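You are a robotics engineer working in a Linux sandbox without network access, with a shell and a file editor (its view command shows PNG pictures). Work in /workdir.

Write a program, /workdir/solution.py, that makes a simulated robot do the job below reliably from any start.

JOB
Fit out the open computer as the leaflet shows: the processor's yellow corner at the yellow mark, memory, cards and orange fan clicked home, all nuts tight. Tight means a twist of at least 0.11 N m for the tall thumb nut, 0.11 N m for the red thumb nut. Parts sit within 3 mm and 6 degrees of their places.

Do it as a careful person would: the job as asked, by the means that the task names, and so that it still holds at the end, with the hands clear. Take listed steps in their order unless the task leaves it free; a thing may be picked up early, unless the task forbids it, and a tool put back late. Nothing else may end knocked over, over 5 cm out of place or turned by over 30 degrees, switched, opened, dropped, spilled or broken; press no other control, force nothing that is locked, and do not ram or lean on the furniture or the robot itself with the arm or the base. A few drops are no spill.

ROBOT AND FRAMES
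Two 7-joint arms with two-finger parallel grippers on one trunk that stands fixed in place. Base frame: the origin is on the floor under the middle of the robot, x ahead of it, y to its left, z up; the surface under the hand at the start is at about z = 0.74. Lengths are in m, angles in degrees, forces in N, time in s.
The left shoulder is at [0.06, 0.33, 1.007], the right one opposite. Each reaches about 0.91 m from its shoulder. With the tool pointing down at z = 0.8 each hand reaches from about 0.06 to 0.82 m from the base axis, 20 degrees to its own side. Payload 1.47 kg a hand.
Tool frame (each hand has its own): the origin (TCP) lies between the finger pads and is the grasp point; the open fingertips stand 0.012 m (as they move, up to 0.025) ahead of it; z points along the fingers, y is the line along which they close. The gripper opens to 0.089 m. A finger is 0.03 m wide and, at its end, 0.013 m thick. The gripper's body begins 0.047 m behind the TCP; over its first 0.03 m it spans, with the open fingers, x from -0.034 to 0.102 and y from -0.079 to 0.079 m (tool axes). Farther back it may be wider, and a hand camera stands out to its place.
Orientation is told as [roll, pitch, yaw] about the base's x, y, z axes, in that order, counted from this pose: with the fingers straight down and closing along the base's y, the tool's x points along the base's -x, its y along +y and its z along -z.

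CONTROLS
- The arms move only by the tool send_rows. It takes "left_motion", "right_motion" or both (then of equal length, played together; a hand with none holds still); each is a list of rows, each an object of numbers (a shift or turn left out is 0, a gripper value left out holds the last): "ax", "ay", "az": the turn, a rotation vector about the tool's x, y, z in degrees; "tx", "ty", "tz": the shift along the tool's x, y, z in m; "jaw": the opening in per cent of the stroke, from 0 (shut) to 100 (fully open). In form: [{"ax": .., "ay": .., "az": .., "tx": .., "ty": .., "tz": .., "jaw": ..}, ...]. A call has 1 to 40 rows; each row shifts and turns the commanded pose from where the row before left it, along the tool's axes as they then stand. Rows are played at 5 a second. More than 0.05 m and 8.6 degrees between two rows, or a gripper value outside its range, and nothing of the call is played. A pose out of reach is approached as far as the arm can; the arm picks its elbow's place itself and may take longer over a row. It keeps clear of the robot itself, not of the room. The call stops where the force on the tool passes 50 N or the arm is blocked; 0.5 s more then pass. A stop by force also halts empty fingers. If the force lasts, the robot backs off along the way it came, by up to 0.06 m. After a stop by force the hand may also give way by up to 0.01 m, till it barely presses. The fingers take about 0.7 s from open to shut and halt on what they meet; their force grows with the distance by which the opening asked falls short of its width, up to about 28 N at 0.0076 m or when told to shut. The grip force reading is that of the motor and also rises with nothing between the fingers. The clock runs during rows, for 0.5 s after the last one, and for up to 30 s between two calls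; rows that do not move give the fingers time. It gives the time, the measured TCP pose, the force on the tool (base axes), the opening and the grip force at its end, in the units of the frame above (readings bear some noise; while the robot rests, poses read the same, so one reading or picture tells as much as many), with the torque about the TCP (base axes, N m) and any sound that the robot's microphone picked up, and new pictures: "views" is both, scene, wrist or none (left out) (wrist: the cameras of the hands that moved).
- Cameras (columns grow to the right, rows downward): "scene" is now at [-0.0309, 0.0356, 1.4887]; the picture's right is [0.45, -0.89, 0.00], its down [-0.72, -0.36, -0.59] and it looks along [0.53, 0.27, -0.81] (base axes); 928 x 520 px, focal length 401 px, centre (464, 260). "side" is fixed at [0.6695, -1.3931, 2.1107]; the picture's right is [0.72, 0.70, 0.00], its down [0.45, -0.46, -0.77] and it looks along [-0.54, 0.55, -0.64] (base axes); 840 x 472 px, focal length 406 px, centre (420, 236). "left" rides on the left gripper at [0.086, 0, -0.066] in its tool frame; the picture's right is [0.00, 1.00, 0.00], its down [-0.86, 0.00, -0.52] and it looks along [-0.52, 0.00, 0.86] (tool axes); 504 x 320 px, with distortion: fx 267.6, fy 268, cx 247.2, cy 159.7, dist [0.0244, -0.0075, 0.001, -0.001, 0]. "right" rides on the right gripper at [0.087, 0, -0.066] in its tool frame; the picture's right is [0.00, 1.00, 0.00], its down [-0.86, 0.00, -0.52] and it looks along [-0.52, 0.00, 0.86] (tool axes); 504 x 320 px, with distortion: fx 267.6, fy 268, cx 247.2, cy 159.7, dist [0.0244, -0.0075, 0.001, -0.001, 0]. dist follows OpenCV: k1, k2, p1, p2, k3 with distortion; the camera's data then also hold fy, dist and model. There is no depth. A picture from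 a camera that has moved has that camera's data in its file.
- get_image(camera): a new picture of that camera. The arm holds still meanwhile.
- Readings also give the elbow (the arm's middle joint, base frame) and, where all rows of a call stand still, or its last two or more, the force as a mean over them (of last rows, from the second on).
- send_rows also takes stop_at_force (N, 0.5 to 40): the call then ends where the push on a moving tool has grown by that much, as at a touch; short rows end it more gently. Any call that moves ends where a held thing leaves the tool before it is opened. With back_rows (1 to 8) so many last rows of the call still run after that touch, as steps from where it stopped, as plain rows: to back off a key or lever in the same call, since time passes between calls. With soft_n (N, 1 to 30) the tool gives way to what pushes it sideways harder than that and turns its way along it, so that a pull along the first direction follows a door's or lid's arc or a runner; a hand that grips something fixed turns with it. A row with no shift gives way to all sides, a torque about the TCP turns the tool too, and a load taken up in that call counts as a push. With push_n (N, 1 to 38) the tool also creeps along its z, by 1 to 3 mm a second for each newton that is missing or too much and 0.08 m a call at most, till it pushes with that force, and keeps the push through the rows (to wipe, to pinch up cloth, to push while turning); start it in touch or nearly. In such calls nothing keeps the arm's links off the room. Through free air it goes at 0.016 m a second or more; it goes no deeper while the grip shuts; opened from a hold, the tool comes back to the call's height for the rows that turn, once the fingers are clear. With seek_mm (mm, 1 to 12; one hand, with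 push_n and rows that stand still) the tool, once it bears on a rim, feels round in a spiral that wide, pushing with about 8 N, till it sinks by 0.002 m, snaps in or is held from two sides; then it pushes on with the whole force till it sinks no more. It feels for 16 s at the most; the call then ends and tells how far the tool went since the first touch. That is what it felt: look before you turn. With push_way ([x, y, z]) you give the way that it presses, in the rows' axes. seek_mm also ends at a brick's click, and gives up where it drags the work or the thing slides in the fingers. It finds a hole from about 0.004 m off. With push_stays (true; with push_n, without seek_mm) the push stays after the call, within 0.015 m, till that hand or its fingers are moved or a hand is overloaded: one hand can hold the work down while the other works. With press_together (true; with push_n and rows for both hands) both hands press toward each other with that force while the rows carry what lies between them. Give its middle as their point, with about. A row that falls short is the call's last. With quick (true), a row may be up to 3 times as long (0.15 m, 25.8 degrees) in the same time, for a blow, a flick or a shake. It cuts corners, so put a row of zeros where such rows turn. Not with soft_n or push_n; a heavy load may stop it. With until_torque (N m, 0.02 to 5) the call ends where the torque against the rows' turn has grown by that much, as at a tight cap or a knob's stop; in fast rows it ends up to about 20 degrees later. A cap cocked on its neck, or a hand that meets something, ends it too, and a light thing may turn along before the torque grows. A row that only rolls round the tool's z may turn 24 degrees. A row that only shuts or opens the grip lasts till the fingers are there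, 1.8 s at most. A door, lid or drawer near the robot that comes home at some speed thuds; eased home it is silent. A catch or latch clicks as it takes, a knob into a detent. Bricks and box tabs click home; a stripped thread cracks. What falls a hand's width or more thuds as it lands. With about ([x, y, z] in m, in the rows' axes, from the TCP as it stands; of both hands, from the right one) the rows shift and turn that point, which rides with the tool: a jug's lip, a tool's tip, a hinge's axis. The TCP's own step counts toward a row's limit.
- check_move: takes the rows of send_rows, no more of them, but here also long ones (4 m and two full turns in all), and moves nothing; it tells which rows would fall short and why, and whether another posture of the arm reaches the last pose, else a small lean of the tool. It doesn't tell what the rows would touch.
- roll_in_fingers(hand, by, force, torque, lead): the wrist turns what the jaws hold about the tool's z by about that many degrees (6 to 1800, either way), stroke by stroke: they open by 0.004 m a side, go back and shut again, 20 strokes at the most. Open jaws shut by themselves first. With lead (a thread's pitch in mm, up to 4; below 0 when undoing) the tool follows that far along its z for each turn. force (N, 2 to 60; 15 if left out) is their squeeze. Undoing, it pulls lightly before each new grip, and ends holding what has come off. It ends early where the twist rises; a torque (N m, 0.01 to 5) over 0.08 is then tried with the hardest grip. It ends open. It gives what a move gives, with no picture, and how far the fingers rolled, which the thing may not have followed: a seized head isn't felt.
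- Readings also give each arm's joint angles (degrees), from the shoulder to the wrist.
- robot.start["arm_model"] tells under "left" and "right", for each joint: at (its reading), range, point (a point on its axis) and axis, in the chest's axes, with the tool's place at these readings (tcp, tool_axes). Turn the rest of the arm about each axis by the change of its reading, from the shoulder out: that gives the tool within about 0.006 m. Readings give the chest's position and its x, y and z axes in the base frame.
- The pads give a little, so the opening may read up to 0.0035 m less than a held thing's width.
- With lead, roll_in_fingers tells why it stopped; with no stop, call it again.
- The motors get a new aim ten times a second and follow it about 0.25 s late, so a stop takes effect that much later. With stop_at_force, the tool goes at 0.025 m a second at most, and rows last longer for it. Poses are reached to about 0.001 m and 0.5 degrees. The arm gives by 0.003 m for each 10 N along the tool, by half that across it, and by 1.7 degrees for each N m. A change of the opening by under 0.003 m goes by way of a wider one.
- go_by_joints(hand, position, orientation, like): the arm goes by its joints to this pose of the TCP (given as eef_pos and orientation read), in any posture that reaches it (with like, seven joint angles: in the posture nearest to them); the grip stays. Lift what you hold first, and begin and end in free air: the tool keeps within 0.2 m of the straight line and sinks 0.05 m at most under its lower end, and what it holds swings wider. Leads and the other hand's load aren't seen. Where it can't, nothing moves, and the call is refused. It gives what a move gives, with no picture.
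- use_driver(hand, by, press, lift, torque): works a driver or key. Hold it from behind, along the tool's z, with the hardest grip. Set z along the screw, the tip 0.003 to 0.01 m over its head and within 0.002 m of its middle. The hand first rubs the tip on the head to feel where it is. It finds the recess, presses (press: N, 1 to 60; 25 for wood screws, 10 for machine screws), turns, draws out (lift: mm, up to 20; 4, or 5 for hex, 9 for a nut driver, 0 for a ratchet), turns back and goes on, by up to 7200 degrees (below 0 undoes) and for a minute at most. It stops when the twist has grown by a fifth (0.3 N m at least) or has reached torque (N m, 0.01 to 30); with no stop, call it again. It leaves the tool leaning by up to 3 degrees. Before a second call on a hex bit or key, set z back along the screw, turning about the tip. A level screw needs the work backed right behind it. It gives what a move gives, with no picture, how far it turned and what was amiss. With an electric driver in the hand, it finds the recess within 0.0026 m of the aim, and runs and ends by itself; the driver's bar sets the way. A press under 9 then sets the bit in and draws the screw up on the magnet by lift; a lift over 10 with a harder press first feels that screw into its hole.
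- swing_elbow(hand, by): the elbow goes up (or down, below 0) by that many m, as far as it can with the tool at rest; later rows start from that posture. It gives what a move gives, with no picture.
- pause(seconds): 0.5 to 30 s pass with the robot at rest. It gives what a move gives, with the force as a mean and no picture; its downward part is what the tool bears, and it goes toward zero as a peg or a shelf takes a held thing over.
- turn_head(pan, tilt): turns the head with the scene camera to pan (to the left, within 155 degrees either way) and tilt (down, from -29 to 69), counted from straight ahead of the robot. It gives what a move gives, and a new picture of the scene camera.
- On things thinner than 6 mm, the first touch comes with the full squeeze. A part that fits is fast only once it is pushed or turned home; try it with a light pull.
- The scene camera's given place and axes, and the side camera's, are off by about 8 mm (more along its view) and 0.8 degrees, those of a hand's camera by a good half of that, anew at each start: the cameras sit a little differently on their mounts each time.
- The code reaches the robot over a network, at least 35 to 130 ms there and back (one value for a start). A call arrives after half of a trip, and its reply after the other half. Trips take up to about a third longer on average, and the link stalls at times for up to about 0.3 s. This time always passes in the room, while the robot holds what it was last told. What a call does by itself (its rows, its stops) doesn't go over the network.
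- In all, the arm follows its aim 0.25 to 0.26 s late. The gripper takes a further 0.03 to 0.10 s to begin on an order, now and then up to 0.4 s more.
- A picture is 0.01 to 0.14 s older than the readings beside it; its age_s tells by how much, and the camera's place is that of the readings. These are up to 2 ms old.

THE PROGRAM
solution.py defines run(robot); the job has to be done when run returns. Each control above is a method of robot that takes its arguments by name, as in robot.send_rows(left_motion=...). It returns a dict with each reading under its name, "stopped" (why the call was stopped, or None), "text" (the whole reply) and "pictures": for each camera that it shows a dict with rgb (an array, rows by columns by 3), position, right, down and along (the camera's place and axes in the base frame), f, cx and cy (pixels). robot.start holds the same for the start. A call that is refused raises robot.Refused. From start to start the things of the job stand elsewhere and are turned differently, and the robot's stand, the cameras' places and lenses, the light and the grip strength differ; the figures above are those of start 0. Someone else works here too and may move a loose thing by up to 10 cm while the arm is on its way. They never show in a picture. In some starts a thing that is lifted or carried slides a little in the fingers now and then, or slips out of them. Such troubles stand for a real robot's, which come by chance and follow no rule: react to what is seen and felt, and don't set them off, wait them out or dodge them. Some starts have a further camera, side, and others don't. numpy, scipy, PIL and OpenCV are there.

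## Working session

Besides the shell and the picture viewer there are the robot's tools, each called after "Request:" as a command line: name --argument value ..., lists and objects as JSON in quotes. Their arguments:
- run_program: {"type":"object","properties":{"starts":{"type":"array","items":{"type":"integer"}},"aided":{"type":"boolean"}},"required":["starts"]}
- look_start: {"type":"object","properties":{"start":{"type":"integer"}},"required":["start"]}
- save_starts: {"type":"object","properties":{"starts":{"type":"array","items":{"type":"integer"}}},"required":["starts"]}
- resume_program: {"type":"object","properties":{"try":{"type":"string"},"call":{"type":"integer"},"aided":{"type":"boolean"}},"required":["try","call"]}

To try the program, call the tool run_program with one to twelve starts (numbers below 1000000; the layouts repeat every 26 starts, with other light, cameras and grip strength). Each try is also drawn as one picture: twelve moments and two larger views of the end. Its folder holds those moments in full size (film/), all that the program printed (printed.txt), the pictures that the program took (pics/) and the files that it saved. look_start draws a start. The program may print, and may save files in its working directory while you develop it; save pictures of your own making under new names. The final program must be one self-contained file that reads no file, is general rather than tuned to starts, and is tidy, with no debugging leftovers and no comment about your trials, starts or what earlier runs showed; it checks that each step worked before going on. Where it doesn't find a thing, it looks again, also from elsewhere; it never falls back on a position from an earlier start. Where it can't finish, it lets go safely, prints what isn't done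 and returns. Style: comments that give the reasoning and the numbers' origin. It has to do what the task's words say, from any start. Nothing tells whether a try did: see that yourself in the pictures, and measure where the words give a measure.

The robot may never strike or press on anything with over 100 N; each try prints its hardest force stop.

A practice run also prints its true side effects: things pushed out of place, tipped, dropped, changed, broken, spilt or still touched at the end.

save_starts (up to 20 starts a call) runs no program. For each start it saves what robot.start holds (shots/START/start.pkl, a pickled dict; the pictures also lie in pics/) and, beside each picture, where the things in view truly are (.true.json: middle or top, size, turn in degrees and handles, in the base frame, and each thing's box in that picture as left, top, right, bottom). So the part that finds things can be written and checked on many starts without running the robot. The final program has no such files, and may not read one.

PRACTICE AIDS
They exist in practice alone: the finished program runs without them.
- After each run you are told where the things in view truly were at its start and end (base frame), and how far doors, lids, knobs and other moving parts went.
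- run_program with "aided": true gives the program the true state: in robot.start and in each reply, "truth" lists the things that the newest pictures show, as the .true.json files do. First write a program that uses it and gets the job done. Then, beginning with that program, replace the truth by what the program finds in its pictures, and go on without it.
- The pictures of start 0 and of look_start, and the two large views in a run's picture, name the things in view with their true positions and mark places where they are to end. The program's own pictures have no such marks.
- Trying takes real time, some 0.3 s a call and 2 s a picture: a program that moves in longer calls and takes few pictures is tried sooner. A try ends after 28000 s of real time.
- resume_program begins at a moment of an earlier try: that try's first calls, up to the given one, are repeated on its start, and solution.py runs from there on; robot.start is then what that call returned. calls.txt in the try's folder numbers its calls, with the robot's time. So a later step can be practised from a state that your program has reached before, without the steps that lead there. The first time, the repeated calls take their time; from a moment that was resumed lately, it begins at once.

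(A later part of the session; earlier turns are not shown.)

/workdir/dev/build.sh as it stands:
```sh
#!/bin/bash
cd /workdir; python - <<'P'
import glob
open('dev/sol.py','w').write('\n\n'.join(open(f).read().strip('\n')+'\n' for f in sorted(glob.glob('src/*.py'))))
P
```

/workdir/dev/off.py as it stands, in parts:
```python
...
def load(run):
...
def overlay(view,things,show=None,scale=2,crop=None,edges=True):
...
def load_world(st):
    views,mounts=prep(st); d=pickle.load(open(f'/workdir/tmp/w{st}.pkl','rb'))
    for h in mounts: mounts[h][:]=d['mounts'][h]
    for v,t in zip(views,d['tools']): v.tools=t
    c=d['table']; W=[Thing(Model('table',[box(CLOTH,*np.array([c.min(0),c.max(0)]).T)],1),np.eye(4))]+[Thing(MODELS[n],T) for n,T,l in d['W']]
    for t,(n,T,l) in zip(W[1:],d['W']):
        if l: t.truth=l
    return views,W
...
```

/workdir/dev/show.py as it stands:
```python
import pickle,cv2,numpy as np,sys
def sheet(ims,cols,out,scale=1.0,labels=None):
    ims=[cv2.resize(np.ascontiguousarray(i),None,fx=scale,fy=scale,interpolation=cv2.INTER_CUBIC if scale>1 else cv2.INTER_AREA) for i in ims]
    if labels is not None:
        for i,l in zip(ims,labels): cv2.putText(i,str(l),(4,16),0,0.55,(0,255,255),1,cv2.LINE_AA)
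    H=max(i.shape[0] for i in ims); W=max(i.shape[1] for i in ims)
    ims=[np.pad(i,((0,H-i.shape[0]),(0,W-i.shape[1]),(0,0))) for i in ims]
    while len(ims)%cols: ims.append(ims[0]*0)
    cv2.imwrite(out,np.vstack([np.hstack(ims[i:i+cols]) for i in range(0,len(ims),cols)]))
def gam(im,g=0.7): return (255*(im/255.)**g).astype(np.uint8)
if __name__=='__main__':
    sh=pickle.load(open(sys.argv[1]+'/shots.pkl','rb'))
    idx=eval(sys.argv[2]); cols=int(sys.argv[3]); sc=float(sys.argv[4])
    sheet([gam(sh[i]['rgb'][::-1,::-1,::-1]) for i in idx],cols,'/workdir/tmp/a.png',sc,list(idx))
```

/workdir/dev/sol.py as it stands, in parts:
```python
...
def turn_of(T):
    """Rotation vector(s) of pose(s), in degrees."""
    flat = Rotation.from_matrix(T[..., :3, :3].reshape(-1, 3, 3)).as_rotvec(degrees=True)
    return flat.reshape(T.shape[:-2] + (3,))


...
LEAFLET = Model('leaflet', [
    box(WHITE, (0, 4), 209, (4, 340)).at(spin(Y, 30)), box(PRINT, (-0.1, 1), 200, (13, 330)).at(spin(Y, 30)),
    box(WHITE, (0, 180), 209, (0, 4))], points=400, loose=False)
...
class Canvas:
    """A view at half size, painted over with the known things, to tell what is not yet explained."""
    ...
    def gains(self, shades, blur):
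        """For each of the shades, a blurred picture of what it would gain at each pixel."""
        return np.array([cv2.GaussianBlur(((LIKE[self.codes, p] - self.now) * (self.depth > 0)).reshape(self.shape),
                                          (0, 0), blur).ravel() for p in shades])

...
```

```bash
cd /workdir && cat > tmp/t2.py <<'E'
import sys; sys.path.insert(0,'/workdir/dev')
from off import *
ims=[]
for st,idx in ((2,(0,2,16)),(12,(1,11,17))):
    views,W=load_world(st); 
    r=pickle.load(open(f'tmp/res{st}.pkl','rb')); print([t.T[:3,3] for t in W if t.model is LEAFLET],r[0][1][:3,3],turn_of(r[0][1]),r[0][2:])
    for i in idx:
        v=views[i]; c=Canvas(v,W); g=c.gains(range(GREEN,PRINT),1).max(0).reshape(160,252)
        ims+=[overlay(v,W,scale=1),cv2.resize(cv2.applyColorMap(np.clip(g*40,0,255).astype(np.uint8),cv2.COLORMAP_INFERNO),None,fx=2,fy=2)[::-1,::-1]]
sheet(ims,4,'tmp/a.png',0.85)
E
python tmp/t2.py
```

```text
[array([797.96, 384.19, 740.  ])] [978.02 384.52 740.  ] [  0.    -0.   179.08] (np.float64(1.3702954069103532), np.float64(0.13529411764705881))
[array([744.22, 383.69, 740.  ])] [929.06 393.94 740.  ] [   0.      0.   -175.84] (np.float64(1.3860543688430256), np.float64(0.05714285714285714))
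```

View /workdir/tmp/a.png

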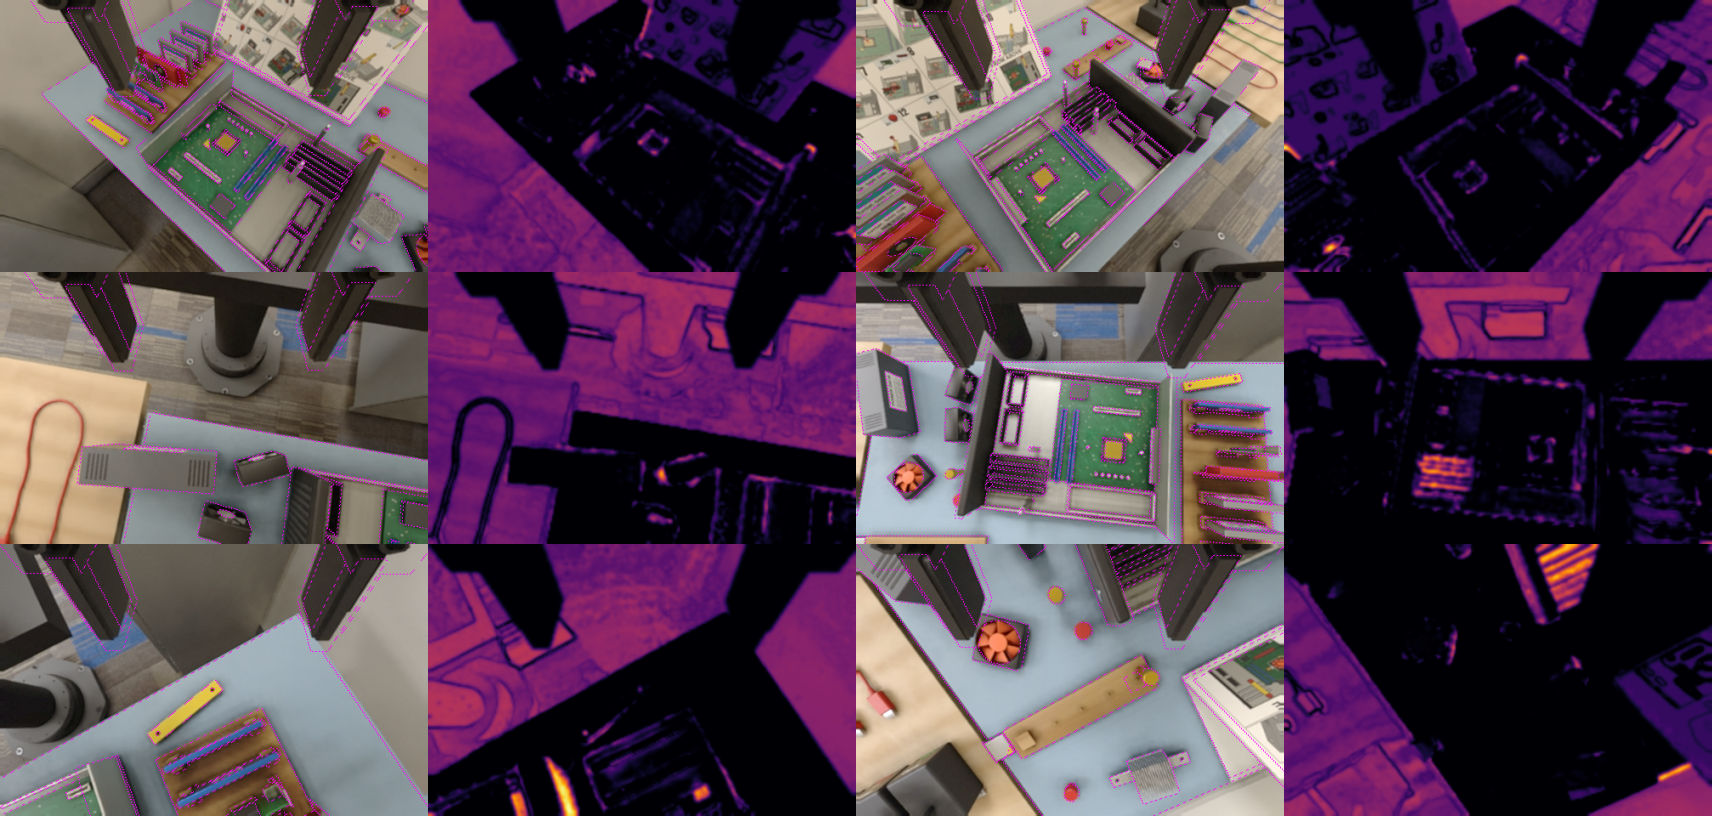

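```bash
cd /workdir && ls -la . src dev tmp | head -120 && wc -l src/*.py dev/*.py
```

```text
.:
total 48
drwxr-xr-x  9 agent agent 4096 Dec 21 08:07 .
drwxr-xr-x 22 root  root  4096 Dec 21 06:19 ..
drwxr-xr-x  3 agent agent 4096 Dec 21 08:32 dev
drwxr-xr-x  2 agent agent 4096 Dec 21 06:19 pics
drwxr-xr-x 40 agent agent 4096 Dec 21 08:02 runs
drwxr-xr-x 55 agent agent 4096 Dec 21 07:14 shots
-rw-r--r--  1 agent agent 1346 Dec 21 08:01 solution.py
drwxr-xr-x  2 agent agent 4096 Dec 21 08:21 src
drwxr-xr-x  3 agent agent 4096 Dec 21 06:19 start0
drwxr-xr-x  2 agent agent 4096 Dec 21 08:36 tmp

dev:
total 152
drwxr-xr-x 3 agent agent  4096 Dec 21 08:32 .
drwxr-xr-x 9 agent agent  4096 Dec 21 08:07 ..
drwxr-xr-x 2 agent agent  4096 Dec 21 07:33 __pycache__
-rw-r--r-- 1 agent agent  1761 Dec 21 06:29 arm0.pkl
-rw-r--r-- 1 agent agent  4601 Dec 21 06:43 ba.py
-rw-r--r-- 1 agent agent  1637 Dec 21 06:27 base0.py
-rwxr-xr-x 1 agent agent   168 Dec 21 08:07 build.sh
-rw-r--r-- 1 agent agent  4095 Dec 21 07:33 exp.py
-rw-r--r-- 1 agent agent  2115 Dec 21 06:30 kin0.py
-rw-r--r-- 1 agent agent   690 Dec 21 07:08 lay.py
-rwxr-xr-x 1 agent agent   270 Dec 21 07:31 lg.sh
-rw-r--r-- 1 agent agent   594 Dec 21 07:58 mos.py
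-rw-r--r-- 1 agent agent  9823 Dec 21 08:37 off.py
-rw-r--r-- 1 agent agent  2053 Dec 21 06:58 ortho.py
-rw-r--r-- 1 agent agent  1683 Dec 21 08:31 pal.py
-rw-r--r-- 1 agent agent  2065 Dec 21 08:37 palfit.py
-rw-r--r-- 1 agent agent  3592 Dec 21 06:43 rec.py
-rw-r--r-- 1 agent agent   572 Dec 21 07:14 sharp.py
-rw-r--r-- 1 agent agent   942 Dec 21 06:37 show.py
-rw-r--r-- 1 agent agent 44000 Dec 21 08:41 sol.py
-rw-r--r-- 1 agent agent   172 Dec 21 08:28 sub.py
-rw-r--r-- 1 agent agent   786 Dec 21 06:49 t1.py
-rw-r--r-- 1 agent agent   699 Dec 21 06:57 t2.py
-rw-r--r-- 1 agent agent   857 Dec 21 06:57 t3.py
-rw-r--r-- 1 agent agent  3162 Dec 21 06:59 tomo.py

src:
total 68
drwxr-xr-x 2 agent agent  4096 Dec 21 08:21 .
drwxr-xr-x 9 agent agent  4096 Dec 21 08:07 ..
-rw-r--r-- 1 agent agent   767 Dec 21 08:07 00_head.py
-rw-r--r-- 1 agent agent  7396 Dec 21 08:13 10_geometry.py
-rw-r--r-- 1 agent agent 10491 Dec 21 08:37 20_models.py
-rw-r--r-- 1 agent agent  4675 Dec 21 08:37 25_colours.py
-rw-r--r-- 1 agent agent  4134 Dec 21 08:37 30_views.py
-rw-r--r-- 1 agent agent  6020 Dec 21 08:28 35_fit.py
-rw-r--r-- 1 agent agent 10505 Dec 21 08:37 40_search.py

tmp:
total 147012
drwxr-xr-x 2 agent agent     4096 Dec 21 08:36 .
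drwxr-xr-x 9 agent agent     4096 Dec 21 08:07 ..
-rw-r--r-- 1 agent agent 17042632 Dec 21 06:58 006_start11_left.pkl
-rw-r--r-- 1 agent agent 17042704 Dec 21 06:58 006_start15_left.pkl
-rw-r--r-- 1 agent agent 17042707 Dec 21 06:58 006_start21_left.pkl
-rw-r--r-- 1 agent agent 17042644 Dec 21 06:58 006_start25_left.pkl
-rw-r--r-- 1 agent agent 13686207 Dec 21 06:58 007_start11_left.pkl
-rw-r--r-- 1 agent agent 13197438 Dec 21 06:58 007_start22_left.pkl
-rw-r--r-- 1 agent agent 13686573 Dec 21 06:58 007_start22_right.pkl
-rw-r--r-- 1 agent agent 13686294 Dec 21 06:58 007_start25_left.pkl
-rw-r--r-- 1 agent agent  1771612 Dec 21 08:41 a.png
-rw-r--r-- 1 agent agent   558435 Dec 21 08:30 b.png
-rw-r--r-- 1 agent agent   294761 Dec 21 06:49 c.png
-rw-r--r-- 1 agent agent  1079613 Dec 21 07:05 d.png
-rw-r--r-- 1 agent agent     2381 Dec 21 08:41 o0
-rw-r--r-- 1 agent agent     3013 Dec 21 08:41 o1
-rw-r--r-- 1 agent agent 12113710 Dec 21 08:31 pal.pkl
-rw-r--r-- 1 agent agent     1134 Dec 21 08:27 r.py
-rw-r--r-- 1 agent agent     4565 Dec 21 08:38 res0.pkl
-rw-r--r-- 1 agent agent     4565 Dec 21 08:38 res1.pkl
-rw-r--r-- 1 agent agent     4565 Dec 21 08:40 res10.pkl
-rw-r--r-- 1 agent agent     4565 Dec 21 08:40 res12.pkl
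-rw-r--r-- 1 agent agent     4565 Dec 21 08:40 res15.pkl
-rw-r--r-- 1 agent agent     4565 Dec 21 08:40 res17.pkl
-rw-r--r-- 1 agent agent     4565 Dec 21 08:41 res18.pkl
-rw-r--r-- 1 agent agent     4565 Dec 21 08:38 res2.pkl
-rw-r--r-- 1 agent agent     4565 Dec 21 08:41 res21.pkl
-rw-r--r-- 1 agent agent     4565 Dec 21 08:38 res4.pkl
-rw-r--r-- 1 agent agent     4565 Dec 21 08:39 res5.pkl
-rw-r--r-- 1 agent agent     4565 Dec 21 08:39 res7.pkl
-rw-r--r-- 1 agent agent      820 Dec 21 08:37 s.py
-rw-r--r-- 1 agent agent      449 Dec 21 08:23 t.py
-rw-r--r-- 1 agent agent      577 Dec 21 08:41 t2.py
-rw-r--r-- 1 agent agent    13921 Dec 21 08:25 w0.pkl
-rw-r--r-- 1 agent agent  4112286 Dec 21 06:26 w0.png
-rw-r--r-- 1 agent agent    14105 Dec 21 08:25 w1.pkl
-rw-r--r-- 1 agent agent  4133513 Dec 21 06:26 w1.png
-rw-r--r-- 1 agent agent    14268 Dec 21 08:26 w10.pkl
-rw-r--r-- 1 agent agent    11768 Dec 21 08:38 w1000.pkl
-rw-r--r-- 1 agent agent    12096 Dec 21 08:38 w1001.pkl
-rw-r--r-- 1 agent agent    12096 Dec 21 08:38 w1002.pkl
-rw-r--r-- 1 agent agent    12424 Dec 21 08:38 w1004.pkl
-rw-r--r-- 1 agent agent    12424 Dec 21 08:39 w1005.pkl
-rw-r--r-- 1 agent agent    12096 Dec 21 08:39 w1007.pkl
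-rw-r--r-- 1 agent agent    12096 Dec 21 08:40 w1010.pkl
-rw-r--r-- 1 agent agent    11768 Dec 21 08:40 w1012.pkl
-rw-r--r-- 1 agent agent    12424 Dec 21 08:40 w1015.pkl
-rw-r--r-- 1 agent agent    12096 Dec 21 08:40 w1017.pkl
-rw-r--r-- 1 agent agent    12096 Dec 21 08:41 w1018.pkl
-rw-r--r-- 1 agent agent    13080 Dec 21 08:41 w1021.pkl
-rw-r--r-- 1 agent agent    14371 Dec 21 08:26 w12.pkl
-rw-r--r-- 1 agent agent    14883 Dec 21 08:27 w15.pkl
-rw-r--r-- 1 agent agent    14105 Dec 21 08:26 w17.pkl
-rw-r--r-- 1 agent agent    14431 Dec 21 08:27 w18.pkl
-rw-r--r-- 1 agent agent    14411 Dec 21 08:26 w2.pkl
-rw-r--r-- 1 agent agent  3529494 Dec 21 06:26 w2.png
-rw-r--r-- 1 agent agent    15396 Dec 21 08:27 w21.pkl
-rw-r--r-- 1 agent agent    14739 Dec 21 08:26 w4.pkl
-rw-r--r-- 1 agent agent    14577 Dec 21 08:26 w5.pkl
-rw-r--r-- 1 agent agent    14411 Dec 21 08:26 w7.pkl
    22 src/00_head.py
   177 src/10_geometry.py
   178 src/20_models.py
    83 src/25_colours.py
    84 src/30_views.py
    96 src/35_fit.py
   203 src/40_search.py
    89 dev/ba.py
    33 dev/base0.py
    59 dev/exp.py
    46 dev/kin0.py
    13 dev/lay.py
    12 dev/mos.py
   163 dev/off.py
    28 dev/ortho.py
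    29 dev/pal.py
    37 dev/palfit.py
    63 dev/rec.py
    11 dev/sharp.py
    14 dev/show.py
   855 dev/sol.py
     5 dev/sub.py
    13 dev/t1.py
    13 dev/t2.py
    12 dev/t3.py
    51 dev/tomo.py
  2389 total
```

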